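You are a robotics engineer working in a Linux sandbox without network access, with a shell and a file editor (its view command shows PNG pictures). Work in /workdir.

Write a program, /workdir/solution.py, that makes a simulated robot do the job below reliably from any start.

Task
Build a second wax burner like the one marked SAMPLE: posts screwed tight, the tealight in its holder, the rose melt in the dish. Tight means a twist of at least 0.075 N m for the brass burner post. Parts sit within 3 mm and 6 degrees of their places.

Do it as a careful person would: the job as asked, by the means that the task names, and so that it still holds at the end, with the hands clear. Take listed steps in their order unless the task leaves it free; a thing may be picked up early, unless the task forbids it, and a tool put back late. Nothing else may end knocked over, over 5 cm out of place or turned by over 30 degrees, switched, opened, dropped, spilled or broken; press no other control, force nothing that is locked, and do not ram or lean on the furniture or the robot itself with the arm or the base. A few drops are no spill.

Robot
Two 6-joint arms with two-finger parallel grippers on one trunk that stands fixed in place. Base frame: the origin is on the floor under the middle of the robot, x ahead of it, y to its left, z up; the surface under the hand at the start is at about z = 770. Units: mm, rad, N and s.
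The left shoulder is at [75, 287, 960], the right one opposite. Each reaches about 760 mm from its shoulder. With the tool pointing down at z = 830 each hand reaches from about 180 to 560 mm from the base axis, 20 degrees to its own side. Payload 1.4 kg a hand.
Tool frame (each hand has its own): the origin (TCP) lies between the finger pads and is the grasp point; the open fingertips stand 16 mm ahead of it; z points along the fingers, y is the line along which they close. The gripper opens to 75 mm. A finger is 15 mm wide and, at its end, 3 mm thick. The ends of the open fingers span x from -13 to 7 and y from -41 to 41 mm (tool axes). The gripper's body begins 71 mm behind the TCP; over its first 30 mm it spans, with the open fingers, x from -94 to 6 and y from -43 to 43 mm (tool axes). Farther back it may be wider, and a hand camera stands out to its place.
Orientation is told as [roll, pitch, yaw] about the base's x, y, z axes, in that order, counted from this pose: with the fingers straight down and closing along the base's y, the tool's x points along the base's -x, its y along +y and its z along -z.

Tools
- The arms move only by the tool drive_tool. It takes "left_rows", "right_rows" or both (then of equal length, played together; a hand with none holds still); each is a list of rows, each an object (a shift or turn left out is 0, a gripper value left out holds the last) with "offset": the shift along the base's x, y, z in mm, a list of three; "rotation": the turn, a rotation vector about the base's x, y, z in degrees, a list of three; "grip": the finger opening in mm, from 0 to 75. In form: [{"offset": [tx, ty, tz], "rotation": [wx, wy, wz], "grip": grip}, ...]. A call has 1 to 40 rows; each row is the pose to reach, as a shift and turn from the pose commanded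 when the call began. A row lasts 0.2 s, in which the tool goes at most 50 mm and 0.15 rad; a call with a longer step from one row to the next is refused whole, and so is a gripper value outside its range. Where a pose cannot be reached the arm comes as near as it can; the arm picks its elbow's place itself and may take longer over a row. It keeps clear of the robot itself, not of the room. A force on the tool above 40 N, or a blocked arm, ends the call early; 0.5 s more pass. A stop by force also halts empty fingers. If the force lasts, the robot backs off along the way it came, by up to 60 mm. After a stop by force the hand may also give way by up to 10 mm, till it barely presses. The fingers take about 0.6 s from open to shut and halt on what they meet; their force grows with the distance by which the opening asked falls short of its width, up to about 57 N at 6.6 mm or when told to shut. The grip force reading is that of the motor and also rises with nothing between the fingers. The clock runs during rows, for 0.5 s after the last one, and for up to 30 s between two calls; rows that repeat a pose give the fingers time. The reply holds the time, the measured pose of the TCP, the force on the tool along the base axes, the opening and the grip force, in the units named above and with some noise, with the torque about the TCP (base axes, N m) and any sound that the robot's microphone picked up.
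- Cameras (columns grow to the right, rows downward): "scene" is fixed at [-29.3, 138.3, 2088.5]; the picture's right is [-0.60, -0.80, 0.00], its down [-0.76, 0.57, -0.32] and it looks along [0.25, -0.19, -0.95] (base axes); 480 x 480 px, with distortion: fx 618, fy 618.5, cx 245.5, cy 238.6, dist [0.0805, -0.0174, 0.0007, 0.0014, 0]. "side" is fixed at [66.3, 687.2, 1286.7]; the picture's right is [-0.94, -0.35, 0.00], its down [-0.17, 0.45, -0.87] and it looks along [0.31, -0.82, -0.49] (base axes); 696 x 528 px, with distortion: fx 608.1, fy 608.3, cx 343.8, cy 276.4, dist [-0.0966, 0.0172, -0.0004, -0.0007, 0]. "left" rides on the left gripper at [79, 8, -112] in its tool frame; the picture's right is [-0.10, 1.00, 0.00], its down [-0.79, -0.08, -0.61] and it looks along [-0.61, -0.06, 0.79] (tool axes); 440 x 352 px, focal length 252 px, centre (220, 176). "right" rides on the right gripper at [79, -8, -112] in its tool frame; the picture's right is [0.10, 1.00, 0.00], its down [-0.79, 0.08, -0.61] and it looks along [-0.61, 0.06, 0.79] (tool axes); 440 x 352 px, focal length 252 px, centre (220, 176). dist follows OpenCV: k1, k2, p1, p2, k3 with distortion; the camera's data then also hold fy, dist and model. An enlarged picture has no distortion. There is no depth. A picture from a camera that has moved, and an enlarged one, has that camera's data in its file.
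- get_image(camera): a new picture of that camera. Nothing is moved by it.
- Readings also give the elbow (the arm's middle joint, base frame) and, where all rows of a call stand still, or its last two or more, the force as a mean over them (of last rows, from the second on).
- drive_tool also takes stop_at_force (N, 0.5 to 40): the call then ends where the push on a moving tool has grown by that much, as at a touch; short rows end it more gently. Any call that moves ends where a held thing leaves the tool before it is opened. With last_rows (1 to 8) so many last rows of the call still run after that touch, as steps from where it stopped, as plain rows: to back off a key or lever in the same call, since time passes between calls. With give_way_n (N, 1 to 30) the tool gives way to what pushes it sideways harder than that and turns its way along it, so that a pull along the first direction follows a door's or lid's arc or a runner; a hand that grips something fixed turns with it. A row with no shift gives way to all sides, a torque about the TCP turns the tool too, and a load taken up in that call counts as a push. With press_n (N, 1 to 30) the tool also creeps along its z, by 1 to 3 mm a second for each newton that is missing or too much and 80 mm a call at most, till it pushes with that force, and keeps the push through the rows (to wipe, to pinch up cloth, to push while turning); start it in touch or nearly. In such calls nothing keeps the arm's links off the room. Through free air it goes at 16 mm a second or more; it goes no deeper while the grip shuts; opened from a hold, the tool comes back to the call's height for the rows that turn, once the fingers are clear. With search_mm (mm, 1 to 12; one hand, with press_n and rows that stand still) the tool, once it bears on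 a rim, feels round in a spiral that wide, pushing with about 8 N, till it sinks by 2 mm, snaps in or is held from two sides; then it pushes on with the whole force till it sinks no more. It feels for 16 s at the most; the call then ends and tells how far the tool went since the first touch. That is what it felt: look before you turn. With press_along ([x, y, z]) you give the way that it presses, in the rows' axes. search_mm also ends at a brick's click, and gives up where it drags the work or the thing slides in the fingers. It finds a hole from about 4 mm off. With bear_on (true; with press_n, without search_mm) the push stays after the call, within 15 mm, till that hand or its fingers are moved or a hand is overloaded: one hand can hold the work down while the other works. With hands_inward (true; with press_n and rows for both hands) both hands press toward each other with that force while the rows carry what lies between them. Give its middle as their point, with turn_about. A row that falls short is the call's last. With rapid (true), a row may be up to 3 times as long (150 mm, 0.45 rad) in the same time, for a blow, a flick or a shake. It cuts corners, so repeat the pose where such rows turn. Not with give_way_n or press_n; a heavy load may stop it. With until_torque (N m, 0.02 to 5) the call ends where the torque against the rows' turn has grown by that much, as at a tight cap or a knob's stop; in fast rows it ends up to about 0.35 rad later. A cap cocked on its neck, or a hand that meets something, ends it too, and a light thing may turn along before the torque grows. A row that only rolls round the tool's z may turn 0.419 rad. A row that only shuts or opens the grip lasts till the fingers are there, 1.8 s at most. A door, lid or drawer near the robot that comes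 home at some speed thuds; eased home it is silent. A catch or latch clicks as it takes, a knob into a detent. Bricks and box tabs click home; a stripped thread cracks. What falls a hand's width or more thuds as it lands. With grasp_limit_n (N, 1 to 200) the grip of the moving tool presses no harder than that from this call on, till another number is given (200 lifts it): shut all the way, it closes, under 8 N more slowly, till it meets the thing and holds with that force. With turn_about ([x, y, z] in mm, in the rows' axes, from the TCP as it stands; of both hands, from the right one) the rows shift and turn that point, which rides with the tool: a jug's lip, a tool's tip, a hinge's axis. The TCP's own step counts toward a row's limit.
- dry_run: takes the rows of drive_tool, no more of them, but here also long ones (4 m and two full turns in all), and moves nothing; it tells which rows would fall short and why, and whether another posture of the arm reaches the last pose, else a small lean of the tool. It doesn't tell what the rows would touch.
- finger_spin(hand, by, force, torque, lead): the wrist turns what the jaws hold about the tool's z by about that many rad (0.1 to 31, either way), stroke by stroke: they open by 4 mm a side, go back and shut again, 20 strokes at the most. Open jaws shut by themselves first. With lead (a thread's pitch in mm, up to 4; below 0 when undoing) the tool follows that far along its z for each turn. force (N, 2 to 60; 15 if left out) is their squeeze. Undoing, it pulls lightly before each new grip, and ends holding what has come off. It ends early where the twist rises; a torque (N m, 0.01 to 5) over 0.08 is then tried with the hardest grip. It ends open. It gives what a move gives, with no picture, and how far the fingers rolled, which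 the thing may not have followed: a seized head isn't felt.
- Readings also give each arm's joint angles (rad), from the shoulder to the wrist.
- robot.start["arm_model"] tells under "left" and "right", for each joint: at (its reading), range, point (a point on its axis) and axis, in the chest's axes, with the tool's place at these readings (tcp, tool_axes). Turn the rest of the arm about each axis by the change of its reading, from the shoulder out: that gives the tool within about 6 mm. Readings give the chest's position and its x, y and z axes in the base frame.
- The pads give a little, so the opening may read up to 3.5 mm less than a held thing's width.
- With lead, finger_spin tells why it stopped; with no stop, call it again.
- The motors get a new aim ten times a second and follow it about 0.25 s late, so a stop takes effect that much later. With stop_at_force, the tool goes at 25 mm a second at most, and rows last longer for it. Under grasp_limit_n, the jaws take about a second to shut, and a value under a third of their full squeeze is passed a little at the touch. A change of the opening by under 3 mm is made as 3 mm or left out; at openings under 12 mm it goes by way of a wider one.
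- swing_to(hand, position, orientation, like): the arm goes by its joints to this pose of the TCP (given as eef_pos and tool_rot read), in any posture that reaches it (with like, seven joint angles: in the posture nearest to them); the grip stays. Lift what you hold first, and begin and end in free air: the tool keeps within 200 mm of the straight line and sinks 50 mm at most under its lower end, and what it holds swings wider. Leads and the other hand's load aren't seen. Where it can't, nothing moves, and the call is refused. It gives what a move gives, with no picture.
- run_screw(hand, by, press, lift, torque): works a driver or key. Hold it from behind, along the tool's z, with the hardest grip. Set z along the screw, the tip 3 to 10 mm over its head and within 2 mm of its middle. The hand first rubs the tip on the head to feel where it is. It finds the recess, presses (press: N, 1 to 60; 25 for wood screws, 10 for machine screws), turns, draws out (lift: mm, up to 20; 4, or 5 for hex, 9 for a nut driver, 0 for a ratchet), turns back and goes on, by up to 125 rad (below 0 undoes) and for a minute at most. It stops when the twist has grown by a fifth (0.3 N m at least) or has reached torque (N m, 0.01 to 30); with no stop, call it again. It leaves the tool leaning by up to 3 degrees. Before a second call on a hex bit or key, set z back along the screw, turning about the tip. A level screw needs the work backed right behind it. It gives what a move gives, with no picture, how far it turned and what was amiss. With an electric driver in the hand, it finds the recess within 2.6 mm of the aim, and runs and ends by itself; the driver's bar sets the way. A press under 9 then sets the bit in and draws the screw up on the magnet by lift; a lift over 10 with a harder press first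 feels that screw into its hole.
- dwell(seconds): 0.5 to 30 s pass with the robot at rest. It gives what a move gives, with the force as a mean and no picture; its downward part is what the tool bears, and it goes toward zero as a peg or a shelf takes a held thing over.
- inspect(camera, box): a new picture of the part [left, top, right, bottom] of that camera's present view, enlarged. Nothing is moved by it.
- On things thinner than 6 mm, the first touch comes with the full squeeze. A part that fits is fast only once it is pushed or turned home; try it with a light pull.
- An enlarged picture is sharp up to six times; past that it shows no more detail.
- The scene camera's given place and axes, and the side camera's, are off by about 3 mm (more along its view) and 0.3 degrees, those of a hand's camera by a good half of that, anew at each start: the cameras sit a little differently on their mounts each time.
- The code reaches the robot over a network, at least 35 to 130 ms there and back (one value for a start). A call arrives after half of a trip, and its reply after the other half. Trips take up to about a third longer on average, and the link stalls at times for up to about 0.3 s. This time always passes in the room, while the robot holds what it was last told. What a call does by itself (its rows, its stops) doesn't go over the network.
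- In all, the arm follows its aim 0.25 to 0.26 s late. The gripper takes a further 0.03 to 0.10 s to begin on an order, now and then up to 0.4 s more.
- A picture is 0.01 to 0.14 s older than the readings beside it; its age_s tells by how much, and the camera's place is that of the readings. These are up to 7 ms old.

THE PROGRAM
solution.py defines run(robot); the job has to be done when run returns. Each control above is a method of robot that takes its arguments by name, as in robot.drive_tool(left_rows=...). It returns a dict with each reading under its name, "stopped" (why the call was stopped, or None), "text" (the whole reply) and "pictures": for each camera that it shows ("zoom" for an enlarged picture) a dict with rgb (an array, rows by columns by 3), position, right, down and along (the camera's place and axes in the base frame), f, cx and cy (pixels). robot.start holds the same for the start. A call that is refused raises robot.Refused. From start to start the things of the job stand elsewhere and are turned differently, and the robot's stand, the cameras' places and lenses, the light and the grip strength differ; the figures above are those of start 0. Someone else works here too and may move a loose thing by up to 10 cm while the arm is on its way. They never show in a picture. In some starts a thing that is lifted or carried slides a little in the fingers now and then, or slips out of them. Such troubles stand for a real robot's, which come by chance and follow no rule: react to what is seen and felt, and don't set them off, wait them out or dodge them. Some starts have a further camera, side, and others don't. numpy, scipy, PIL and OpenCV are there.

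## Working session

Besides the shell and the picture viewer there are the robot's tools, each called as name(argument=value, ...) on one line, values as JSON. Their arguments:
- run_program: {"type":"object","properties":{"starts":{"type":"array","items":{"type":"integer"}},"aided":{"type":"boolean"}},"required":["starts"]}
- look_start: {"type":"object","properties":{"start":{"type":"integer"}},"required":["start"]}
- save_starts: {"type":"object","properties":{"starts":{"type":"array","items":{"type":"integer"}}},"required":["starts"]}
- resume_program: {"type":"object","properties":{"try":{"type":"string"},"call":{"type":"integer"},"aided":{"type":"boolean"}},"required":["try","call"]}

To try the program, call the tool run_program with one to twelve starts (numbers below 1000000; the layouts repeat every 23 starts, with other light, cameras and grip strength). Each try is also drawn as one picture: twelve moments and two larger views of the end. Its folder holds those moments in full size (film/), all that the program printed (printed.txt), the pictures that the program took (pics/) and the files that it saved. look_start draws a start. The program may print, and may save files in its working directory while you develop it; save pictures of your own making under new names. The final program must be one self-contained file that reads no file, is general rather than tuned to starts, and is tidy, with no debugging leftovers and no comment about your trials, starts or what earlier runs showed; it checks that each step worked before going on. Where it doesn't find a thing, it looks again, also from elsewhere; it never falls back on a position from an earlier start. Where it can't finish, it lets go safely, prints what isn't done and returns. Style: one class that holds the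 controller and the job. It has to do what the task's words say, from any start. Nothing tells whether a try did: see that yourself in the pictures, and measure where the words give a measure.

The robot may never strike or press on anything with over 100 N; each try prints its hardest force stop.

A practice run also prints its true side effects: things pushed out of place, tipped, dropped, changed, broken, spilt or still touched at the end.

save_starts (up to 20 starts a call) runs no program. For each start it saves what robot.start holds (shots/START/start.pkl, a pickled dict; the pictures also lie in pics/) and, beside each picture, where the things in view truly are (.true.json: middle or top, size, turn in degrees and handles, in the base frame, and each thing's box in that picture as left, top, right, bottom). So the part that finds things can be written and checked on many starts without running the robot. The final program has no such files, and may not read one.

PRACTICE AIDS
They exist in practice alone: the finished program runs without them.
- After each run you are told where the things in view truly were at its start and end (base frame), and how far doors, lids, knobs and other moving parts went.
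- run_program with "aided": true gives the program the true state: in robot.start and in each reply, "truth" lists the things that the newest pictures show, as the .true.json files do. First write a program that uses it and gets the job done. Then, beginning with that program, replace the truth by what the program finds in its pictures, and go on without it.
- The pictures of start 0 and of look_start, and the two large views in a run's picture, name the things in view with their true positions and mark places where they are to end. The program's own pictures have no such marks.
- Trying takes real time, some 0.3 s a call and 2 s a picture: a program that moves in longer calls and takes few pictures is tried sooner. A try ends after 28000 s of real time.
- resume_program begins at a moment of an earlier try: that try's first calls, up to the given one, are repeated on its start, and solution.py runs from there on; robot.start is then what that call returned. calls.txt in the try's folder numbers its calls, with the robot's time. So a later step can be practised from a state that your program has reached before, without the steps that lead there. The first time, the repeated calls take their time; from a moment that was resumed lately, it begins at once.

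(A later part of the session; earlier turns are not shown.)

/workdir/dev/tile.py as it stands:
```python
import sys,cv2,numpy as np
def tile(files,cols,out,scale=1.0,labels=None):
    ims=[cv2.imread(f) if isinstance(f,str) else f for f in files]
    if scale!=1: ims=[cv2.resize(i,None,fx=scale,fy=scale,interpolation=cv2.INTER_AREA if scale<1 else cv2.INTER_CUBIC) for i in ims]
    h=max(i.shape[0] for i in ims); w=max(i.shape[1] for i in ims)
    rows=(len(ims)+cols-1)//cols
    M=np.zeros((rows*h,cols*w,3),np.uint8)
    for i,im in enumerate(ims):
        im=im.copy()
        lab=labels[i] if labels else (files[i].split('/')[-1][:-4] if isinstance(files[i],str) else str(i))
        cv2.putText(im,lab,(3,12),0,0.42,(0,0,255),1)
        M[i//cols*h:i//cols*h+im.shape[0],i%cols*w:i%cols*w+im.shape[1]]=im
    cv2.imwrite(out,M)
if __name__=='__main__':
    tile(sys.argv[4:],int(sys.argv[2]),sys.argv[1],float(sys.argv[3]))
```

```bash
cd /workdir; cat src/f_job.py
```

```text
    # ------------------------------------------------------------ handling

    def stance_on(self, frame, turn, hold):
        return self.stances_at(frame, [turn], hold[None])[0, 0]

    def sight(self, arm, part):
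        """Measures a part that is about to be taken, after the thing that it stands in."""
        guide = part.carrier or part
        view = self.keep_sight(arm, guide)
        if guide.kind == 'block':
            seen = fit(view, SHAPES[part.kind], part.pose, (1.5, 1.5, 0.5, 0.5, 0.5, 0.01), self.covers(view, part), 3)
            if seen.match > 0.5:
                part.pose, part.local = seen.pose, inverse(guide.pose) @ seen.pose
        return view

    def reach(self, part, planner, opening):
        """Brings open fingers round a part by a plan, which is made anew if the part has been moved; gives the plan."""
        def grasp():
            return self.stance_on(self.resting(part), plan.turn, plan.hold)

        for _ in range(4):
            plan = planner()
            if plan is None:
                raise Trouble(f'no hand can bring the {part.name} to its place')
            planned = grasp()
            self.travel(plan.arm, shifted(planned, plan.way), opening)
            for share in (0.4, 0):
                self.sight(plan.arm, part)
                if np.linalg.norm(grasp() - planned) > 8:
                    self.go(plan.arm, [shifted(planned, plan.way)], step=12)
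                    break
                self.settle(plan.arm, shifted(grasp(), share * plan.way), 0.8 + share)
            else:
                return plan
        raise Trouble(f'the {part.name} does not stay in its place')

    def clasp(self, arm, kind):
        handling = HANDLING[kind]
        self.set_grip(arm, 0, handling.force)
        if not -4.5 < arm.opening - handling.width < 3.5:
            self.set_grip(arm, handling.opening)
            raise Trouble(f'the fingers did not close on the {kind}')

    def pick(self, part, seat):
        plan = self.reach(part, lambda: self.plan_transfer(part, seat), HANDLING[part.kind].opening)
        arm = plan.arm
        self.clasp(arm, part.kind)
        arm.load, arm.hold = part, plan.hold @ upright(0, 0, 0, -plan.turn if part.kind == 'ring' else 0)
        arm.hold[:3:2, 3] = carry(inverse(self.tool(arm)), self.resting(part)[:3, 3])[::2]
        part.pose = part.carrier = None
        start = self.stance(arm)
        for rise in np.linspace(0, LIFT.get(part.kind, 16) + 2, 4)[1:]:
            self.go(arm, [shifted(start, (0, 0, rise))], step=4)
        self.measure_hold(arm, fresh=True)
        return arm

    def measure_hold(self, arm, fresh=False):
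        """Looks how a part lies in the fingers: freshly taken it may lie a little off, later it may have slid down or swung."""
        part, model = arm.load, SHAPES[arm.load.kind]
        view = self.close_up(arm, part, self.tool(arm) @ arm.hold, 32 if part.kind == 'post' else 14)
        covers, doubt = self.covers(view, part), 1.3 if fresh else 0.3
        spread = {'ring': (2, 2, 2, 2, 2, 2), 'rose': (doubt, 0.7, 1.3, 0.3, 1, 0.01),
                  'post': (1, 0.7, 2, 0.5, 2, 0.01)}.get(part.kind, (doubt, 0.7, 1.3, 0.5, 2.5, 0.01))

        def judged(guess, bonus):
            seen = fit(view, model, guess, spread, covers, 2.5)
            return seen.match * painted(view, model, seen.pose, covers) + bonus, seen.pose

        def slid(swing):
            guess = view.tool @ pose(turn=(0, np.radians(swing), 0)) @ arm.hold
            tip = SHAPES['post foot'] if part.kind == 'post' else model
            return judged(slide(view, tip, guess, box([0], [0], np.arange(-28, 5, 0.5)), covers), -abs(swing) / 100)

        results = [judged(view.tool @ arm.hold, 0.05 if fresh or part.kind == 'rose' else -0.03), slid(0)]
        if max(score for score, _ in results) < 0.55:
            results += [slid(swing) for swing in (-5, 5, -10, 10, -16, 16)]
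        score, frame = max(results, key=lambda pair: pair[0])
        if score < 0.3:
            raise Trouble(f'the {part.name} does not show in the fingers')
        arm.hold = inverse(view.tool) @ frame

    def put(self, arm, seat):
        """Lowers the part in a hand into a seat, lets go, and lifts the hand clear."""
        part, turn, stages = arm.load, self.turn_to_put(arm, seat), self.stages(arm.load.kind, seat)
        if turn is None:
            raise Trouble(f'the {part.name} cannot be put down as it is held')

        def above(height):
            return shifted(self.stance_on(self.place_of(seat), turn, arm.hold), (0, 0, height))

        self.travel(arm, above(stages[0]))
        for height in stages:
            planned = above(height)
            self.settle(arm, planned, 1.2)
            if seat.carrier:
                self.keep_sight(arm, self.guide_of(seat))
            self.measure_hold(arm)
            if np.linalg.norm((above(height) - planned)[:3]) > 14:
                raise Trouble(f'the place for the {part.name} has shifted')
            self.settle(arm, above(height), 0.8)
        if not (self.thread_on if part.kind == 'post' and seat.carrier is self.base else self.lower)(arm, seat, above):
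            self.go(arm, [above(stages[0])], step=5)
            raise Trouble(f'the {part.name} does not go into its place')
        drop = self.drop_height(part.kind, arm.hold, seat)
        self.go(arm, [above(drop - 1)], step=1, in_touch=True)
        self.set_grip(arm, HANDLING[part.kind].width + RELEASE)
        arm.load = None
        self.attach(part, seat)
        self.settle(arm, above(drop + 4), 1.2, 2, 3)
        self.go(arm, [above(stages[0])], step=8)

    def lower(self, arm, seat, above):
        """Takes a part down the last bit; tells whether it gets there.

        Into a close fit it circles and presses, which pushes the hand a little away from its shoulder. A part that
        is then seen to ride on the rim is lifted, and its miss corrects the next try.
        """
        part, circling = arm.load, HANDLING[arm.load.kind].sway
        drop = self.drop_height(part.kind, arm.hold, seat)
        if not (circling and seat.carrier):
            for height in (7, 2):
                self.settle(arm, above(drop + height), 0.7, 4, 2)
            return self.stance(arm)[2] - above(drop)[2] < 4.5
        correction = -1.3 * unit(np.degrees(self.read_angles(arm, self.read_pose(arm))[0]))
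        for _ in range(8):
            self.settle(arm, shifted(above(circling[0] + 2), correction), 0.8, 4, 3)
            self.go(arm, [shifted(above(0), correction + shift) for shift in sway(*circling)], in_touch=True)
            view = self.keep_sight(arm, self.guide_of(seat))
            spread = (2, 2, 2, 2, 2, 2 if part.kind == 'ring' else 0.01)
            foot = fit(view, SHAPES[part.kind], view.tool @ arm.hold, spread, self.covers(view, part), 3).pose[:3, 3]
            goal = self.place_of(seat)[:3, 3]
            miss, ray = sighted_miss(view.camera[:3, 3], foot, goal)
            if np.linalg.norm(miss) < 2.2 and np.linalg.norm(foot - goal) < 3:
                return True
            miss = (miss + ray * max(3, (foot - goal)[2])) * [1, 1, 0]
            correction -= 0.7 * miss * min(1, 3 / np.linalg.norm(miss))
        return False

    def find_stud(self, arm, seat, reach):
        """Measures the base by the stud under a held post; gives the view, the stud's top, and whether it showed."""
        view = self.snap(arm, self.place_of(seat)[:3, 3] + [0, 0, 6], 32)
        model, covers = SHAPES['stud'], self.covers(view, self.base)
        base = fit(view, self.looks_of(self.base), self.base.pose, (2, 2, 0.3, 0.1, 0.1, 0.01), covers, 4).pose
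        stud, shifts = base @ upright(*seat.local[:2, 3], 0), grid(reach, reach, 0.4)
        guess = pose(shifts[np.argmax(edge_scores(view, model, stud, shifts, 0.25, covers))]) @ stud
        seen = fit(view, model, guess, (0.7, 0.7, 0.01, 0.01, 0.01, 0.01), covers, 1.2)
        if seen.match > 0.65:
            stud, ways = seen.pose, (seat.local[:2, 3], carry(inverse(base), seen.pose[:3, 3]))
            base = base @ pose(turn=(0, 0, np.diff([np.arctan2(way[1], way[0]) for way in ways])[0]))
        self.note(self.base, base)
        return view, carry(stud, (0, 0, STUD_TOP)), seen.match > 0.65

    def thread_on(self, arm, seat, above):
        """Lowers a post onto a stud, circling a little as it presses; tells whether it has sunk onto it.

        A post that has sunk looks nearer to the camera than the stud; any other miss corrects the next try.
        """
        if not self.find_stud(arm, seat, 5)[2]:
            return False
        self.settle(arm, above(13), 1.0)
        shifts, correction = [(0, 0, 13), (0, 0, 13), *sway(*HANDLING['post'].sway)], np.zeros(3)
        for _ in range(6):
            self.go(arm, [shifted(above(0), correction + shift) for shift in shifts], in_touch=True)
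            view, top, _ = self.find_stud(arm, seat, 0)
            foot = fit(view, SHAPES['post'], view.tool @ arm.hold, (1, 1, 3, 1, 2, 0.01), reach=3).pose[:3, 3]
            miss, ray = sighted_miss(view.camera[:3, 3], foot, top)
            sunk = miss[:2] @ ray[:2] / (ray[:2] @ ray[:2])
            aside = np.linalg.norm((miss - sunk * ray)[:2])
            if 3.6 < sunk < 8 and aside < 1.2 and foot[2] < top[2] - 2.5:
                return True
            if aside > 0.8 or not 0.5 < sunk < 3.6:
                correction -= 0.7 * miss * min(1, 4 / np.linalg.norm(miss))
        return False

    @staticmethod
    def guide_of(seat):
        """The large part by which a seat is measured."""
        return seat.carrier if seat.carrier.kind in ('base', 'ring') else seat.carrier.carrier

    def bring(self, part, seat):
        """Takes a part to a seat, by way of spots on the counter if no single hold will do; gives the arm that put it."""
        for arm in self.arms:
            if arm.load is part and self.turn_to_put(arm, seat) is not None:
                break
            self.set_down(arm)
        else:
            for _ in range(2):
                if self.plan_transfer(part, seat) is None:
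                    self.set_aside(part, [part.pose, self.place_of(seat)], seat)
            arm = self.pick(part, seat)
        self.put(arm, seat)
        return arm

    def set_aside(self, part, near, onward=None):
        seat = self.plan_stop(part, near, onward)
        self.put(self.pick(part, seat), seat)

    def set_down(self, arm):
        """Puts what a hand holds, if anything, on the bare counter."""
        if arm.load:
            near = [self.tool(arm)]
            for seat in self.free_seats(arm.load, near) + self.free_seats(arm.load, near, True):
                if self.turn_to_put(arm, seat) is not None:
                    return self.put(arm, seat)
            raise Trouble(f'there is no free spot for the {arm.load.name}')

    def attach(self, part, seat):
        part.carrier, part.local = seat.carrier, seat.local
        self.note(part, self.place_of(seat))

    def is_near(self, part, seat):
        """Whether a part that counts as loose has been seen in or next to a seat."""
        if part.pose is None or part.carrier:
            return False
        middles = [carry(frame, (0, 0, SHAPES[part.kind].height / 2)) for frame in (part.pose, self.place_of(seat))]
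        return np.linalg.norm(middles[0] - middles[1]) < 7 and lean_of(part.pose) < (30 if part.kind == 'rose' else 8)

    def measure_seat(self, arm, part):
        """Looks how a part sits on its carrier; gives its pose in the frame of its seat, or None if it is not there."""
        view = self.keep_sight(arm, self.guide_of(part))
        model, starts = SHAPES[part.kind], [part.pose]
        spread = {'ring': (1.5, 1.5, 1.5, 2, 2, 2), 'post': (0.3, 0.3, 3, 1, 1, 0.01),
                  'rose': (2, 2, 0.3, 1, 1, 0.01)}.get(part.kind, (1.5, 1.5, 0.6, 2, 2, 0.01))
        if part.kind != 'post':
            view = self.close_up(arm, part, part.pose, 10)
        if part.kind not in ('post', 'rose'):
            starts += [part.pose @ pose((0, 0, model.radius / 12), 0.08 * unit(way)) for way in range(0, 360, 60)]
        seen = max((fit(view, model, start, spread, self.covers(view, part), 3) for start in starts),
                   key=lambda one: one.match - lean_of(inverse(part.pose) @ one.pose) / 100)
        return inverse(part.pose) @ seen.pose if seen.match > 0.45 else None

    def sits(self, part, seat, arm=None):
        """Looks whether a part sits in a seat, with the hand that has put it there, if any; if not, it counts as loose."""
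        before, middle = part.pose, np.array([0, 0, SHAPES[part.kind].height / 2])
        self.attach(part, seat)
        if arm is None or part.kind == 'rose':
            arm = self.visit(seat.carrier, arm, 0 if part.kind == 'rose' else 20)
        off = self.measure_seat(arm, part)
        if off is None or np.linalg.norm((carry(off, middle) - middle) / [2.6, 2.6, 2.2]) > 1 or lean_of(off) > 3.5:
            part.carrier, part.pose = None, before
            return False
        self.attach(part, Record(carrier=seat.carrier, local=levelled(seat.local @ off, seat.local[2, 3])))
        return True

    # ------------------------------------------------------------ the steps of the job

    def draw_base_forward(self):
        """Pulls the base by a stud to a spot clear of the shelf, after taking things out of its way."""
        for arm in self.arms:
            self.set_down(arm)
        for _ in range(8):
            self.work = self.choose_work_spot()
            blockers = [part for part in self.blockers(self.work[:3, 3]) if part.kind not in FOOTPRINTS]
            if blockers:
                self.set_aside(blockers[0], [blockers[0].pose])
            elif gap(self.work, self.base.pose) > 12:
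                self.drag()
            else:
                return

    def drag(self):
        origin = self.base.pose
        plan = self.reach(self.base, lambda: self.plan_drag((self.work - self.base.pose)[:3, 3] * [1, 1, 0]), HANDLING['stud'].opening)
        arm, shift = plan.arm, (self.work - self.base.pose)[:3, 3] * [1, 1, 0]
        if gap(origin, self.base.pose) < 8:
            self.clasp(arm, 'stud')
            start, origin = self.stance(arm), self.base.pose
            try:
                for share in np.linspace(0, 1, int(np.linalg.norm(shift) / 40) + 2)[1:]:
                    self.go(arm, [shifted(start, share * shift)], step=5)
                self.settle(arm, shifted(start, shift), 4, 2, 5)
            finally:
                self.note(self.base, pose((self.stance(arm) - start)[:3] * [1, 1, 0]) @ origin)
                self.set_grip(arm, HANDLING['stud'].opening)
        self.go(arm, [shifted(self.stance(arm), (0, 0, 30))], step=8)
        self.keep_sight(arm, self.base)

    def install(self, part):
        """Puts a part in its place, unless it is there, and checks that it sits."""
        carrier, height = SEATS[part.kind]
        carrier = self.parts[carrier]
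        middle = -carrier.local[:2, 3] @ carrier.local[:2, :2] / 2 if part.kind == 'rose' else (0, 0)
        seat, part.carrier = Record(carrier=carrier, local=upright(*middle, height)), None
        if self.is_near(part, seat) and self.sits(part, seat):
            return
        if not self.sits(part, seat, self.bring(part, seat)):
            self.lost.append(part)
            raise Trouble(f'the {part.name} does not sit right')

    def mount_post(self, stud):
        """Stands a post on a stud, unless one is there, and screws it tight."""
        seat = Record(carrier=self.base, local=upright(*stud, SEATS['post'][1] + THREAD))
        posts = [part for part in self.parts.values() if part.kind == 'post' and not part.done]
        post = next((post for post in posts if post.carrier is not self.parts['block']), None)
        if post is None:
            plans = [(self.plan_transfer(post, seat), post) for post in posts]
            post = max(plans, key=lambda pair: pair[0].merit if pair[0] else -np.inf)[1]
        if self.is_near(post, seat):
            self.attach(post, seat)
        if post.carrier is not self.base:
            self.bring(post, seat)
        self.screw(post, stud)
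        post.done = True

    def measure_thread(self, arm, post, stud):
        """How far a post still stands above the base."""
        off = self.measure_seat(arm, post)
        if off is None:
            self.lost.append(post)
            raise Trouble(f'{post.name} does not stand on its stud')
        left = post.local[2, 3] + off[2, 3] - SEATS['post'][1]
        post.local = upright(*stud, SEATS['post'][1] + np.clip(left, 0, THREAD + 2))
        self.note(self.base, self.base.pose)
        return left

    def screw(self, post, stud):
        """Turns a post down until it is tight.

        It is tight when the twist stops two strokes running, or when the heavy base turns along with it.
        Both take well over the twist asked for.
        """
        opening = HANDLING['post'].opening
        plan = self.reach(post, lambda: self.plan_strokes(post), opening)
        arm, heading, stops = plan.arm, yaw_of(post.pose) + plan.turn, 0

        def arc(start, end):
            turns = np.linspace(-start, -end, int(abs(end - start) / 10) + 2)
            return self.stances_at(upright(*post.pose[:3, 3], heading), turns, plan.hold[None])[0]

        def stroke(watched):
            """One clockwise stroke; tells whether the twist has stopped it, and how far the base went along."""
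            marks, before = np.linspace(0, plan.stroke, int(plan.stroke / 50) + 2 if watched else 2), yaw_of(self.base.pose)
            for start, end in zip(marks, marks[1:]):
                stopped = self.move(arm, arc(start, end)[1:], turn=8, in_touch=True, until_torque=TIGHT)
                if stopped and 'torque' not in stopped:
                    raise Trouble(f'the {arm.name} arm was stopped: {stopped}')
                guesses = [post.pose @ upright(0, 0, 0, -turn) @ inverse(post.local) for turn in range(0, 41, 8)]
                shown = (watched or stopped) and self.locate(arm, self.base, guesses, (4, 4, 3, 1.5, 1.5, 2))
                along = wrap(before - yaw_of(self.base.pose))
                if stopped or not shown or along > 14:
                    break
            return bool(stopped), along

        for _ in range(int(360 * (THREAD / PITCH + 3) / plan.stroke)):
            left = self.measure_thread(arm, post, stud)
            self.settle(arm, arc(0, 0)[0], 0.9)
            self.clasp(arm, 'post')
            try:
                stopped, along = stroke(left < 0.5 or stops)
            finally:
                self.set_grip(arm, opening)
            stops = stops + 1 if stopped else 0
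            if stops == 2 or along > (5 if stopped else 14):
                self.go(arm, [shifted(self.stance(arm), (0, 0, 30))], step=8)
                if self.measure_thread(arm, post, stud) > 1.3:
                    raise Trouble(f'{post.name} is tight before it is down')
                post.local = upright(*stud, SEATS['post'][1])
                return
            self.go(arm, arc(wrap(arc(0, 0)[0, 3] - self.stance(arm)[3]), 0), turn=8)
        raise Trouble(f'{post.name} does not get tight')

    def retire(self, arm):
        self.set_down(arm)
        self.park(arm)

    # ------------------------------------------------------------ the whole job

    def persist(self, step, *arguments):
        """Does a step; after trouble it takes stock and tries again in another way."""
        self.setbacks = []
        for remaining in range(5, -1, -1):
            try:
                self.take_stock()
                return step(*arguments)
            except (Trouble, self.robot.Refused):
                if not remaining:
                    raise
                if self.busy:
                    self.setbacks.append((self.busy, self.stance(self.busy)))

    def take_stock(self):
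        """Notes what has left the fingers, and looks for all that is lost."""
        for arm in self.arms:
            part, arm.opening = arm.load, self.readings[arm.name + '_opening']
            if part and arm.opening < HANDLING[part.kind].width - 6:
                part.pose, arm.load = levelled(self.tool(arm) @ arm.hold, TABLE), None
                self.lost.append(part)
                self.set_grip(arm, HANDLING[part.kind].width + RELEASE)
        while self.lost:
            part = self.lost[0]
            last, part.carrier = part.pose, None
            try:
                self.search([part], last[:2, 3], fallen=part.kind in SEATS)
            finally:
                self.note(part, last if part.pose is None else part.pose)
            self.lost.pop(0)

    def build(self):
        steps = [('measuring the arms', self.learn_arms), ('finding the parts', self.find_things),
                 ('making room for the work', self.draw_base_forward),
                 ('measuring the arms at the work', self.calibrate, 8, (4, 4, 4, 1, 1, 2)),
                 ('the holder', self.install, self.parts['holder']),
                 *[(f'post {number}', self.mount_post, stud) for number, stud in enumerate(STUDS, 1)],
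                 *[(f'the {name}', self.install, self.parts[name]) for name in ('tealight', 'ring', 'dish', 'rose')]]
        try:
            while steps:
                self.persist(*steps[0][1:])
                steps.pop(0)
            print('The wax burner is built.')
        except Exception as trouble:
            print(f'Stopped: {trouble}. Not done:', ', '.join(step[0] for step in steps))
        self.lost = []
        for arm in self.arms:
            try:
                self.persist(self.retire, arm)
            except Exception as trouble:
                print(f'The {arm.name} hand is not clear: {trouble}.')


def run(robot):
    BurnerBuilder(robot).build()
```

```bash
cd /workdir; sed -n 275,320p src/c_motion.py; sed -n 1,60p src/d_finding.py; echo ------; sed -n 85,150p src/b_vision.py
```

```text
    def aimed(arm, point, distance, heading, tilt, bank=0.0):
        """The stance from which a hand's camera sees a point at that distance, clear of the fingers."""
        stance = np.array([0, 0, 0, heading, tilt, bank], float)
        sight = arm.eye[:3, 3] + distance * np.array([-np.sin(0.33), 0, np.cos(0.33)])
        return shifted(stance, point - carry(frames(stance), sight))

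    def viewpoint(self, part, arm=None, tilt=20, unlike=None):
        """An arm, by preference the given one, and its stance for a near look at a part, across a given ray if any."""
        model = self.looks_of(part)
        point, ideal = carry(part.pose, (0, 0, model.height / 2)), 170 + model.radius
        choices = np.array(list(product(ideal + np.array([0, 50, 110, 180, 260]), range(-120, 121, 15), range(0, 41, 10))))
        best = Record(cost=np.inf)
        for one in self.arms:
            stances = np.array([self.aimed(one, point, *choice) for choice in choices])
            room = self.clearance(one, stances, 75, (), one.load and (one.load.kind, one.hold))
            costs = (choices[:, 0] + 4 * np.abs(choices[:, 2] - tilt) - 20 * self.merit(one, stances, room.clip(None, 22) - 15)
                     + 120 * (one is not arm) + 1000 * bool(one.load) + 1000 * (stances[:, 0] < 220))
            if unlike is not None:
                rays = point - (frames(stances) @ one.eye)[:, :3, 3]
                costs += 900 * (rays @ unlike / np.linalg.norm(rays, axis=1)).clip(0.65)
            if costs.min() < best.cost:
                best = Record(cost=costs.min(), arm=one, stance=stances[np.argmin(costs)])
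        if not np.isfinite(best.cost):
            raise Trouble(f'no hand can look at the {part.name}')
        return best.arm, best.stance

    def varied_views(self, arm, point, count):
        """Stances that see a point with the joints set as differently as possible, in a short round."""
        stances = np.array([self.aimed(arm, point, *choice) for choice in product(
            (170, 210, 260, 320, 380), range(-120, 121, 15), range(-15, 50, 10), (-20, 0, 20))])
        sight = point - (frames(stances) @ arm.eye)[:, :3, 3]
        slanted = np.hypot(sight[:, 0], sight[:, 1]) > -0.3 * sight[:, 2]
        stances = stances[(self.clearance(arm, stances, 75) > 22) & (stances[:, 0] > 230) & slanted]
        angles = solve_arm(arm.side, frames(stances))[0] * [2, 1.5, 1, 1, 1, 0.7]
        chosen = [np.argmin(np.linalg.norm(angles - np.median(angles, 0), axis=1))]
        while len(chosen) < count:
            chosen.append(np.argmax(np.linalg.norm(angles[:, None] - angles[chosen], axis=2).min(1)))
        tour = [chosen.pop(0)]
        while chosen:
            tour.append(chosen.pop(np.argmin(np.linalg.norm(stances[chosen] - stances[tour[-1]], axis=1))))
        return stances[tour]

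    # ------------------------------------------------------------ finding things

    def riders(self, part):
        return [other for other in self.parts.values() if other.carrier is part]

    def family(self, part):
        return [part] + [member for rider in self.riders(part) for member in self.family(rider)]

    def note(self, part, frame):
        """Notes where a part is, and with it all that it carries."""
        part.pose = frame
        for rider in self.riders(part):
            self.note(rider, None if frame is None else frame @ rider.local)

    def looks_of(self, part):
        return joined(SHAPES[part.kind], [(self.looks_of(rider), rider.local) for rider in self.riders(part)])

    def covers(self, view, part):
        """The other things that may hide a part in this view."""
        family = self.family(part)
        result = [(SHAPES[other.kind], other.pose) for other in self.parts.values()
                  if other.pose is not None and not any(other is member for member in family)]
        load = view.arm.load
        return result + ([(SHAPES[load.kind], view.tool @ view.arm.hold)] if load and load is not part else [])

    def marks_of(self, part):
        if part.kind == 'ring':
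            return [SHAPES['hole']] * 3
        if part.kind != 'base':
            return None
        posts = [rider for rider in self.riders(part) if rider.kind == 'post']
        tall = joined(shape(0, 0), [(SHAPES['post'], upright(0, 0, SEATS['post'][1]))])
        return [tall if any(gap(post.local, upright(*stud)) < 5 for post in posts) else SHAPES['stud'] for stud in STUDS]

    def symmetry(self, part):
        """The least turn after which a part looks the same."""
        posts = [rider.local for rider in self.riders(part) if rider.kind == 'post']
        if part.kind == 'block':
            return 180 if sum(local[0, 3] for local in posts) ** 2 < 100 else 360
        return 360 if part.kind == 'sample' or len(posts) % 3 else 120

    def turns_of(self, part):
        """The turns at which to look for a part that may lie any way round."""
        marked = part.kind == 'block' or any(rider.kind == 'post' for rider in self.riders(part))
        return range(0, self.symmetry(part), 10) if marked else [0]

    @staticmethod
    def resting(part):
        """A part's pose, made to stand level or to lie flat where it nearly does."""
        frame, model, lean = part.pose, SHAPES[part.kind], lean_of(part.pose)
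        if lean < 50:
            return frame if lean > 5 else levelled(frame, frame[2, 3])
        middle, yaw = carry(frame, (0, 0, model.height / 2)), np.degrees(np.arctan2(frame[1, 2], frame[0, 2]))
        if part.kind == 'post' and abs(lean - 90) < 4 and middle[2] < TABLE + model.radius + 3:
            lean, middle[2] = 90, TABLE + model.radius
        return lying(*middle, yaw, lean) @ pose((0, 0, -model.height / 2))

    @staticmethod
    def is_askew(part):
        """Whether a loose part leans, lies on its side, or lies on something."""
------
    'block': shape(90, 22, lines=loop((-85, -30, 22), (85, -30, 22), (85, 30, 22), (-85, 30, 22)),
                   solids=[(x, 0, 9.4, 30, 0, 22) for x in (-55, 0, 55)],
                   paint=[('walnut', box((-76, -40, -20, 20, 40, 76), (-22, 0, 22), [22]))]),
    'stud': shape(3, 29, rims=[(0, 0, 20, 3.05), (0, 0, 28.6, 2)], walls=[(0, 0, 3, 21, 27.5)], solids=[(0, 0, 0, 3, 20, 27.6)]),
    'hole': shape(4.5, 11, rims=[(0, 0, 11, 4.3)]),
    'fingers': shape(0, 0, fuzz=1e-4, lines=[[(x, side * y, z) for x, y, z in line] for side in (1, -1) for line in (
        ((-10.6, 37.5, 10), (-34.4, 37.5, -25)), ((6, 40.7, 10), (6, 43.9, -8)), ((6, 45.4, -14), (6, 57.1, -42)))]),
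}
# Where each part belongs: the part that carries it, and the height of its foot there.
SEATS = {'holder': ('base', 16.0), 'post': ('base', 20.0), 'tealight': ('holder', 5.0), 'ring': ('base', 105.0),
         'dish': ('ring', -0.4), 'rose': ('dish', 4.0)}
THREAD, PITCH, STUD_TOP = 4.0, 1.0, 28.6
# How each part is handled. opening: of the fingers before they take it; width: between them; force: their squeeze;
# heights: above its foot, where they may take it; tilts: of the hand; stages: the heights above its seat at which
# the hand looks and corrects on the way down; sway: the height from which it circles, the depth to which it presses
# and the circle's radius; surround: the height of what stands round it in its seat. The first choices are the best.
HANDLING = {kind: Record(**dict(zip(('opening', 'width', 'force', 'heights', 'tilts', 'stages', 'sway', 'surround'), values)))
            for kind, values in {
                'holder': (68, 48, 25, (7, 11), (20, 10, 30, 0, 40), (40, 13), (8, 5, 2.5), 4),
                'post': (36, 15, 57, (60, 42, 78), (30, 20, 40, 10, 50), (31, 18), (8, 7, 2.5), 0),
                'tealight': (58, 38, 6, (11.5,), (6, 2, 12, 25, 40), (112, 50, 17), None, 11),
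                'ring': (50, 32.5, 25, (3.7,), (20, 10, 30, 0, 40), (38, 18), (13, 3, 2), 0),
                'dish': (75, 62, 18, (13,), (20, 10, 30, 0, 40), (40, 16), (6, 3, 2), 1),
                'rose': (45, 31, 6, (14, 20), (15, 5, 25, 35), (45, 12), None, 0),
                'stud': (24, 5.7, 57, (3.5,), (30, 20, 40, 10), (), None, 0)}.items()}
# Further tilts, for putting a part down on the counter only: to fetch it from afar, and to turn it up or round if it lies.
FAR_TILTS, LYING_TILTS = (47, 53), (62, 54, 70, 115, -65)
LIFT = {'post': 24}
RELEASE = 9
TIGHT = 0.12
TURNS = np.arange(0, 360, 10)
CRAMPED, ROOMY = 3.0, 16.0
FOOTPRINTS = {'block': (85, 30), 'sample': (80, 70)}
BLOCK_HOLES = [upright(x, 0, 6) for x in (-55, 0, 55)]
SHAPES['base'] = joined(SHAPES['base'], [(SHAPES['stud'], upright(x, y, 0)) for x, y in STUDS])
SHAPES['sample'] = joined(shape(105, 151, paint=[('white', box([-72], (-38, -12, 12, 38), (12, 34)))]), [
    (SHAPES['base'], upright(11, 0, 6)), (SHAPES['holder'], upright(11, 0, 22)), (SHAPES['ring'], upright(11, 0, 111)),
    (SHAPES['dish'], upright(11, 0, 110)), *[(SHAPES['post'], upright(11 + x, y, 26)) for x, y in STUDS]])


def outline(model, eye):
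    """Points on a shape's edges as seen from eye, and the edges' directions there."""
    points, ways = [], []
    for x, y, z, radius in model.rims:
        count = 48 if model.ragged else max(24, int(1.6 * radius))
        points.append(circle(radius, z, count, x, y))
        ways.append(np.cross([0, 0, 1], circle(1, 0, count)))
    lines = list(model.lines)
    for (x, y, radius, low, high), side in product(model.walls, (1, -1)):
        away = max(np.hypot(eye[0] - x, eye[1] - y), radius)
        foot = [x, y, 0] + radius * unit(np.degrees(np.arctan2(eye[1] - y, eye[0] - x) + side * np.arccos(radius / away)))
        lines.append((foot + [0, 0, low], foot + [0, 0, high]))
    for one, other in np.array(lines, float):
        length = np.linalg.norm(other - one)
        points.append(np.linspace(one, other, int(np.clip(length / 2.5, 5, 40))))
        ways.append(np.tile((other - one) / length, (len(points[-1]), 1)))
    points, ways = np.vstack(points), np.vstack(ways)
    if model.ragged:
        rays = (points - eye) @ np.linalg.svd([eye])[2].T
        outer = np.sort(cv2.convexHull(np.float32(rays[:, 1:] / rays[:, :1]) * 100, returnPoints=False).ravel())
        return points[outer], ways[outer]
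    return points, ways


def hidden(points, eye, things):
    """Which points lie behind one of the things, each a shape and its pose."""
```

```bash
cd /workdir/dev; cat plantest.py; cat t4.py; cat data.py; ls ../runs/036 ../runs/036/* | head -60
```

```text
from data import *
import mock,time
from reach2 import things
def setup(n):
    j=BurnerBuilder(mock.Robot(n)); T=things(n)
    for t in T:
        for k,nm in NAMES.items():
            if t['name']==nm and k!='post': j.parts[k].pose=upright(*t['centre'][:2],770,t['yaw']+(90 if k in('base','ring','sample') else 0))
    miss=[n for n,p in j.parts.items() if p.pose is None and p.kind!='post']
    for i,h in enumerate(BLOCK_HOLES,1): p=j.parts[f'post {i}']; p.carrier,p.local=j.parts['block'],h
    j.find_camera_mount=lambda a:None; j.search=lambda *a,**k:None; j.calibrate=lambda *a:True
    if miss: return j,miss
    j.note(j.parts['block'],j.parts['block'].pose); j.lay_out(); return j,miss
if __name__=='__main__':
  for n in map(int,sys.argv[1:]):
    t0=time.time(); j,miss=setup(n)
    if miss: print(n,'missing',miss); continue
    j.work=j.choose_work_spot(); B=j.blockers(j.work[:3,3]); out=f'{n:2d} {j.base.pose[:2,3].astype(int)}>{j.work[:2,3].astype(int)} '
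    def tr(p,seat,tag=''):
        global out
        pl=j.plan_transfer(p,seat)
        if pl is None: out+=f'{p.name}:NONE '; return False
        s=j.stance_on(p.pose,pl.turn,pl.hold); out+=f'{tag}{p.name[:2]}:{pl.arm.name[0]}{s[4]:.0f}/{pl.merit:.0f} '
        p.carrier,p.local=seat.carrier,seat.local; j.note(p,j.place_of(seat)); return True
    j.set_aside=lambda p,near,on=None: tr(p,j.plan_stop(p,near,on),'~')
    try:
        for p in B:
            if p.kind in FOOTPRINTS: out+=f'[{p.name} blocks] '
            else: j.set_aside(p,[p.pose])
        sh=(j.work-j.base.pose)[:3,3]
        if np.linalg.norm(sh)>10: pl=j.plan_drag(sh); out+=f'drag:{pl.arm.name[0]}/{pl.merit:.0f} '; j.note(j.base,pose(sh)@j.base.pose)
        def inst(name):
            p=j.parts[name]; seat=Record(carrier=j.parts[SEATS[name][0]],local=upright(0,0,SEATS[name][1]))
            if j.plan_transfer(p,seat) is None: j.set_aside(p,[p.pose,j.place_of(seat)],seat)
            tr(p,seat)
        inst('holder')
        for stud in STUDS:
            seat=Record(carrier=j.base,local=upright(*stud,20)); posts=j.riders(j.parts['block'])
            p=max([(j.plan_transfer(p,seat),p) for p in posts],key=lambda a:a[0].merit if a[0] else -99)[1]
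            if tr(p,seat): pl=j.plan_strokes(p); out+=f'({pl.arm.name[0]}{pl.stroke}) '
        for name in('tealight','ring','dish','rose'): inst(name)
    except Trouble as e: out+=str(e)
    print(out,'%.0fs'%(time.time()-t0),flush=True)
from data import *
ims=[]
for run in ['033_start%d'%n for n in(230,240,241,245)]+['036_start%d'%n for n in(244,256,259,260,269,271,272,274)]:
    L=shots(run); H=[e for e in L if e['tag']=='held rose']
    c=[e for e in L if e['call']>H[0]['call'] and not e['arm'].load][0]['call']; h=[e for e in H if e['call']<c][-1]
    j,v=replay(h); hd=stance_of(v.tool); A=np.array([unit(hd[3]),unit(hd[3]+90),[0,0,1]])
    T=lambda e,k:np.array([t['centre'] for t in e['truth'] if t['name']==NAMES[k]][0])
    e=shot(L,c); P=v.tool@h['guess']
    est=carry(P,(0,0,17))-carry(j.parts['ring'].pose,(0,0,5.5)); tr=T(h,'rose')-T(h,'ring')
    print(run[-3:],'tilt %.0f'%hd[4],'est-true at stage',(A@(est-tr)).round(1),'end rose-dish',(A@(T(e,'rose')-T(e,'dish')))[:2].round(1),'rose-ring',(A@(T(e,'rose')-T(e,'ring')))[:2].round(1),'dish local',(A@(j.parts['dish'].pose-j.parts['ring'].pose)[:3,3])[:2].round(1),'true',(A@(T(e,'dish')-T(e,'ring')))[:2].round(1))
    s=[x for x in L if x['call']>=c and 'seat' in x]
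    if s and run[2]=='6': jj,vv=replay(s[0]); ims.append(draw(vv,[(SHAPES['rose'],s[0]['seat'][1])],1,False))
    elif run[2]=='6': jj,vv=replay(e); ims.append(draw(vv,[(jj.looks_of(jj.parts['ring']),jj.parts['ring'].pose)],1,False))
print([t for t in e['truth'] if t['name']==NAMES['rose']])
show(ims,4)
import pickle,glob,sys,os,numpy as np,cv2
sys.path.append('/workdir/dev')
from tile import tile
np.set_printoptions(precision=2,suppress=True,linewidth=170)
def shots(run): return pickle.load(open(f'/workdir/runs/{run}/shots.pkl','rb'))
def bgr(e): return e['pic']['rgb'][:,:,::-1].copy()
def show(ims,cols=4,scale=1.,labels=None): tile(ims,cols,'/workdir/dev/t.png',scale,labels)
import main as M
from main import *
def start_of(run): return int(run.split('start')[1])
def view_of(e,errors=None,wood=None):
    arm=Record(**vars(e['arm']))
    if errors is not None:
        arm.errors=errors
    j=BurnerBuilder.__new__(BurnerBuilder)
    read=j.camera_of(e['pic'])@inverse(arm.mount); tool=j.true_pose(arm,read)
    v=make_view(e['pic'],tool@arm.eye,tool,arm.opening); v.tool=tool; v.read=read; v.arm=arm; v.rgb=e['pic']['rgb']
    v.wood=wood if wood is not None else arm.wood if getattr(arm,'wood',None) is not None else wood_tone(v)
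    return v
NAMES={'base':'slate burner base','ring':'wooden burner ring','dish':'melting dish','holder':'tealight holder','tealight':'tealight','rose':'wax rose melt','post':'brass burner post','block':'post block','sample':'sample wax burner'}
def truths(L):
    out={}
    for e in L:
        for t in e['truth'] or []:
            for k,n in NAMES.items():
                if t['name']==n: out.setdefault(k,{})[tuple(t['centre'])]=upright(*t['centre'][:2],t['foot_top_z'][0],t['yaw']+(90 if k in('base','ring','sample') else 0))
    return {k:list(v.values()) for k,v in out.items()}
def draw(v,things,z=2,mask=True):
    im=cv2.resize(v.rgb[:,:,::-1],None,fx=z,fy=z,interpolation=cv2.INTER_CUBIC); eye=v.camera[:3,3]
    for m,f in things:
        P=carry(f,outline(m,carry(inverse(f),eye))[0]); P=P[~hidden(P,eye,things)]
        for u in (project(v,P)+.5)*z-.5: cv2.circle(im,(int(round(u[0])),int(round(u[1]))),1 if z>1 else 0,(0,255,0),-1)
    if mask: cv2.drawContours(im,cv2.findContours(cv2.resize(v.free.astype(np.uint8),None,fx=z,fy=z),cv2.RETR_LIST,cv2.CHAIN_APPROX_NONE)[0],-1,(255,255,0),1)
    return im
RUNS=sorted(os.path.basename(p) for p in glob.glob('/workdir/runs/014_*'))
def replay(e):
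    """a builder and a view as they were at a shot"""
    j=BurnerBuilder.__new__(BurnerBuilder); j.parts={n:Record(**vars(p)) for n,p in e['parts'].items()}
    for p in j.parts.values(): p.carrier=p.carrier and j.parts[p.carrier]
    j.base=j.parts['base']; a=e['arm']; v=view_of(e,wood=np.median(a.woods,0) if a.woods else None); v.arm.load=v.arm.load and j.parts[v.arm.load]
    return j,v
def shot(L,c): return [e for e in L if e['call']==c][0]
def builder(run,call):
    """the whole builder as it was at a call"""
    import mock
    L=shots(run); e=[e for e in L if e['call']<=call][-1]; j=BurnerBuilder(mock.Robot(start_of(run)))
    j.parts={n:Record(**vars(p)) for n,p in e['parts'].items()}
    for p in j.parts.values(): p.carrier=p.carrier and j.parts[p.carrier]
    j.base=j.parts['base']; j.work=j.base.pose
    for a in j.arms:
        old=[x['arm'] for x in L if x['call']<=call and x['arm'].name==a.name][-1]
        for k in('errors','hold','woods','mount','eye','opening'): setattr(a,k,getattr(old,k))
        a.load=old.load and j.parts[old.load] if e['arm'].name==a.name else None
    j.lay_out(); return jls: cannot access '../runs/036': No such file or directory
ls: cannot access '../runs/036/*': No such file or directory
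```

```bash
cd /workdir/dev; ls ../runs | tr '\n' ' '; cat reach2.py | head -30; cat mock.py; cat job.py; cat mk mkx
```

```text
003_start2 004_start0 005_start2 006_start12 006_start22 007_start22 008_start22 009_start22 010_start22 011_start22 012_start22 013_start22 014_start101 014_start102 014_start105 014_start106 014_start115 014_start120 015_start122 015_start128 015_start129 015_start132 016_start122 017_start22 018_start129 018_start22 019_start22 020_start22 021_start22 022_start22 022_start3 023_start3 024_start3 025_start3 026_start3 027_start3 028_start3 029_start3 030_start22 030_start3 030_start4 030_start6 031_start22 032_start22 033_start230 033_start231 033_start232 033_start235 033_start238 033_start239 033_start240 033_start241 033_start243 033_start244 033_start245 034_start231 035_start239 036_start238 036_start244 036_start256 036_start257 036_start259 036_start260 036_start266 036_start269 036_start270 036_start271 036_start272 036_start274 from reach import *
HUTCH={1:50,5:50,10:50,17:50,21:50,13:150}
def things(s):
    th={}
    for f in glob.glob(f'/workdir/shots/{s}/pics/*.true.json'):
        for t in json.load(open(f))['things']:
            if 'size' in t: th[(t['name'],tuple(t['centre']))]=t
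    return list(th.values())
def clear(sd,p,R,edge):
    r=ik(sd,p,R)
    if r is None: return -99
    q,E,J5,W,out,v=r
    if (q<LO+[0,0,.12,.06,.06,.06]).any() or (q>HI-.06).any(): return -99
    pts=[(J5+v*20,36),(J5-v*20,36),(W+out*62,38),((W+J5)/2+out*45,30),(W,33)]+[(J5+(E-J5)*t,36) for t in (.2,.4)]
    c=99
    for P,rad in pts:
        dx=edge-P[0]; dz=1088-P[2]
        d=np.hypot(max(dx,0),max(dz,0))-rad
        c=min(c,d)
    return c
def runs(ok,ps):
    best=(0,0,0); st=None
    for i,o in enumerate(list(ok)+[False]):
        if o and st is None: st=i
        if not o and st is not None:
            if i-st>best[0]: best=(i-st,ps[st],ps[i-1])
            st=None
    return best[2]-best[1],best[1],best[2]
if __name__=='__main__':
  ps=np.arange(-170,171,5)
"""kinematic stand-in for the robot, to catch crashes offline"""
import sys,os,pickle,numpy as np,runpy,time
from scipy.spatial.transform import Rotation as Ro
from core import *
class Robot:
    class Refused(Exception): pass
    def __init__(s,n):
        s.start=pickle.load(open(f'/workdir/shots/{n%23}/start.pkl','rb')); s.r={k:v for k,v in s.start.items() if k!='pictures'}
        s.T={h:read_pose(s.r,h) for h in('left','right')}; s.M={h:inv(s.T[h])@cam_pose(s.start['pictures'][h]) for h in s.T}; s.t=0;s.n=0
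    def drive_tool(s,left_rows=None,right_rows=None,**k):
        h='left' if left_rows else 'right'; rows=left_rows or right_rows; A=s.T[h]; last=A; assert len(rows)<=40
        for w in rows:
            B=pose(A[:3,3]+w.get('offset',[0,0,0]),rot(np.radians(w.get('rotation',[0,0,0])))@A[:3,:3])
            assert np.linalg.norm(B[:3,3]-last[:3,3])<=50 and np.linalg.norm(rotvec(B[:3,:3]@last[:3,:3].T))<=.15; last=B
            if 'grip' in w: s.r[h+'_opening']=w['grip']
        s.T[h]=last; s.t+=.2*len(rows)+.6; s.n+=1
        s.r[h+'_eef_pos']=last[:3,3]; s.r[h+'_tool_rot']=Ro.from_matrix(last[:3,:3]@DOWN).as_euler('xyz'); s.r['stopped']=None; s.r['clock']=s.t
        return dict(s.r)
    def get_image(s,camera):
        p=dict(s.start['pictures'][camera]); C=s.T[camera]@s.M[camera]; p.update(position=C[:3,3],right=C[:3,0],down=C[:3,1],along=C[:3,2]); return dict(pictures={camera:p},truth=[])
    def inspect(s,camera,box):
        assert min(box)>=0 and box[2]<=440 and box[3]<=352
        return dict(pictures={'zoom':s.get_image(camera)['pictures'][camera]},truth=[])
if __name__=='__main__':
    os.makedirs('/tmp/mock',exist_ok=True); os.chdir('/tmp/mock')
    for n in map(int,sys.argv[1:]):
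        os.environ['START']=str(n); open('log.txt','w'); r=Robot(n); t=time.time(); runpy.run_path('/workdir/solution.py')['run'](r); sys.stdout.write(f'{n} robot {r.t:.0f}s calls {r.n} cpu {time.time()-t:.1f}\n')
NAMES={'base':'slate burner base','ring':'wooden burner ring','dish':'melting dish','holder':'tealight holder','tealight':'tealight','rose':'wax rose melt','post':'brass burner post','block':'post block','sample':'sample wax burner'}
def brief(a):
    if isinstance(a,Record): return getattr(a,'name',None) or ('seat:'+(a.carrier.name if a.carrier else str(a.local[:2,3])) if hasattr(a,'local') else '')
    return a if isinstance(a,str) else ''
def instrument(j,spy):
    SPY.append(spy)
    def true_of(kind,P):
        T=[t for t in spy.truth or [] if t['name']==NAMES[kind]]
        if not T: return None
        t=min(T,key=lambda t:np.linalg.norm(P[:2,3]-t['centre'][:2])); m=carry(P,(0,0,SHAPES[kind].height/2))
        return (m-t['centre']).round(1)
    def wrap_(name,after=None,quiet=False):
        f=getattr(j,name)
        def g(*a,**k):
            if not quiet: say(spy.calls,'%.0fs'%j.readings['clock'],name,*[brief(x) for x in a])
            try: r=f(*a,**k)
            except Exception as e:
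                if not getattr(e,'said',0): say(spy.calls,'!!!',name,repr(e)[:260] if isinstance(e,(Trouble,j.robot.Refused)) else traceback.format_exc()); e.said=1
                raise
            if after: after(r,*a)
            return r
        setattr(j,name,g)
    def tag(t,guess=None):
        spy.shots[-1]['tag']=t; spy.shots[-1]['guess']=guess
    def rec(r,view,part,guesses,*a):
        tag(part.kind,guesses[0]); spy.shots[-1]['seen']=r
        say('  .',spy.calls,view.arm.name[0],part.name,'Mz',j.readings[view.arm.name+'_wrist_torque'][2],r and '%.2f %.2f %.2f'%(r.score,r.match,r.shown),r and true_of(part.kind,r.pose),r and '%.1f'%yaw_of(r.pose))
    def held(r,arm,*a):
        tag('held '+arm.load.kind,arm.hold); H=arm.hold; P=j.tool(arm)@H
        say('  h',spy.calls,arm.load.name,H[:3,3].round(1),'ax',H[:3,2].round(3),'m%.2f'%max(f.match for f in FITS[spy.calls]),'lean %.1f'%lean_of(P),true_of(arm.load.kind,P),'open',j.readings[arm.name+'_opening'])
    def seat(r,arm,part): spy.shots[-1]['seat']=(part.name,part.pose@r if r is not None else part.pose); part.kind!='post' and tag(''); (part.kind!='post' or r is None) and say('  s',spy.calls,part.name,None if r is None else (r[:3,3].round(1),'%.1f'%lean_of(r)),true_of(part.kind,part.pose@r) if r is not None else '')
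    def reached(r,part,*a): say('  plan',r.arm.name,j.stance(r.arm).round(0),r.way.round(0),'%.0f'%r.merit,getattr(r,'stroke',''))
    def settled(r,arm,goal,*a): say('  ~',spy.calls,'z%.0f'%goal[2],r.round(1),j.readings[arm.name+'_force'])
    def errs(r,*a): say('  cal',r,*[(x.errors/np.r_[[np.radians(1)]*6,1,1,1,[np.radians(1)]*2]).round(1) for x in j.arms])
    for n in ('learn_arms','draw_base_forward','install','mount_post','screw','pick','put','set_aside','set_down_','search','spot_fallen'):
        if hasattr(j,n): wrap_(n,(lambda r,v,p:say('  fallen',spy.calls,p.pose is not None and (p.pose[:3,3].round(1),p.pose[:3,2].round(2),true_of(p.kind,p.pose)))) if n=='spot_fallen' else None)
    for n in ('persist','go','travel','take_stock'): wrap_(n,None,True)
    wrap_('calibrate',errs); wrap_('recognise',rec,True); wrap_('measure_hold',held,True); wrap_('measure_seat',seat,True); wrap_('reach',reached,True); wrap_('settle',settled,True)
    def stud(r,arm,st,reach):
        v,top,ok=r; f=fit_(v,SHAPES['post'],v.tool@arm.hold,(1,1,3,1,2,.01),reach=3); foot=f.pose[:3,3]; ray=(foot-v.camera[:3,3])/(foot[2]-v.camera[2,3]); miss=foot-top-ray*(foot-top)[2]; sunk=miss[:2]@ray[:2]/(ray[:2]@ray[:2])
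        spy.shots[-1]['things']=[('post',f.pose),('stud',pose(top-[0,0,STUD_TOP]))]; T=[t for t in spy.truth or [] if t['name']==NAMES['post']]
        say('  stud',spy.calls,'%.2f'%FIT[0].match,*([] if reach else ['sunk %.1f aside %.1f r %.1f'%(sunk,np.linalg.norm((miss-sunk*ray)[:2]),(foot-top)[2]),T and min(T,key=lambda t:np.linalg.norm(top[:2]-t['centre'][:2]))['centre'][2]-842]))
    wrap_('find_stud',stud,True)
    wrap_('move',lambda r,arm,*a:r and say('  STOP',spy.calls,r[:110],j.readings[arm.name+'_wrist_torque'],j.readings[arm.name+'_force']),True)
    wrap_('lower',lambda r,arm,st,above:say('  lower',spy.calls,r,(j.stance(arm)-above(0))[:3].round(1),'drop %.1f'%j.drop_height(arm.load.kind,arm.hold,st),j.readings[arm.name+'_force']),True)
    wrap_('measure_thread',lambda r,*a:say('  left %.1f'%r),True)
    wrap_('sits',lambda r,p,*a:say('  sits',p.name,r),True)
    wrap_('clasp',lambda r,arm,kind:say('  clasp',spy.calls,kind,arm.opening),True)
FIT=[None]; fit_=fit
FITS={}; SPY=[]
sighted_miss_=sighted_miss
def sighted_miss(eye,p,g):
    r=sighted_miss_(eye,p,g)
    if FIT[0] is not None and SPY[0].job.busy.load and SPY[0].job.busy.load.kind!='post':
        k=SPY[0].job.busy.load.kind; T=[t['centre'] for t in SPY[0].truth or [] if t['name']==NAMES[k]]; B=[t['centre'] for t in SPY[0].truth or [] if t['name']==NAMES['base']]
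        say('  press',SPY[0].calls,'miss',r[0][:2].round(1),'off',(p-g).round(1),'m%.2f'%FIT[0].match,'true',T and B and np.array(T[0])-[*B[0][:2],0])
    return r
def print(*a): say('PRINT',*a); builtins.print(*a)
def fit(*a,**k): FIT[0]=fit_(*a,**k); FITS.setdefault(SPY[0].calls,[]).append(FIT[0]); return FIT[0]
def run(robot):
    spy=Spy(robot); j=spy.job=BurnerBuilder(spy); instrument(j,spy)
    try: j.build(); say('END',j.readings['clock'])
    except Exception: say(traceback.format_exc())
    spy.save()
def resumed(robot,run_,call):
    spy=Spy(robot); L=pickle.load(open(f'/workdir/runs/{run_}/shots.pkl','rb')); e=[e for e in L if e['call']<=call][-1]
    if 'left' not in robot.start['pictures']: robot.start['pictures']={n:robot.get_image(camera=n)['pictures'][n] for n in SIDES}
    j=spy.job=BurnerBuilder(spy); j.parts={n:Record(**vars(p)) for n,p in e['parts'].items()}
    for p in j.parts.values(): p.carrier=p.carrier and j.parts[p.carrier]
    j.base=j.parts['base']; j.work=j.base.pose
    for a in j.arms:
        old=[x['arm'] for x in L if x['call']<=call and x['arm'].name==a.name][-1]
        for k in('errors','hold','woods','mount','eye'): setattr(a,k,getattr(old,k))
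        a.load=old.load and j.parts[old.load]; a.opening=j.readings[a.name+'_opening']
    j.lay_out(); instrument(j,spy); return j,spy
#!/bin/bash
# mk [hook]: builds solution.py from src, with an optional development hook appended
cd /workdir; cat src/[a-z]_*.py > dev/main.py
if [ -n "$1" ]; then cat dev/main.py dev/hook.py $([ "$1" != hook ] && echo dev/$1.py) > solution.py; else cp dev/main.py solution.py; fi
python3 -m py_compile solution.py && wc -l solution.py
#!/bin/bash
cd /workdir/dev; cat job.py $1_body.py > x.py; ./mk x
```

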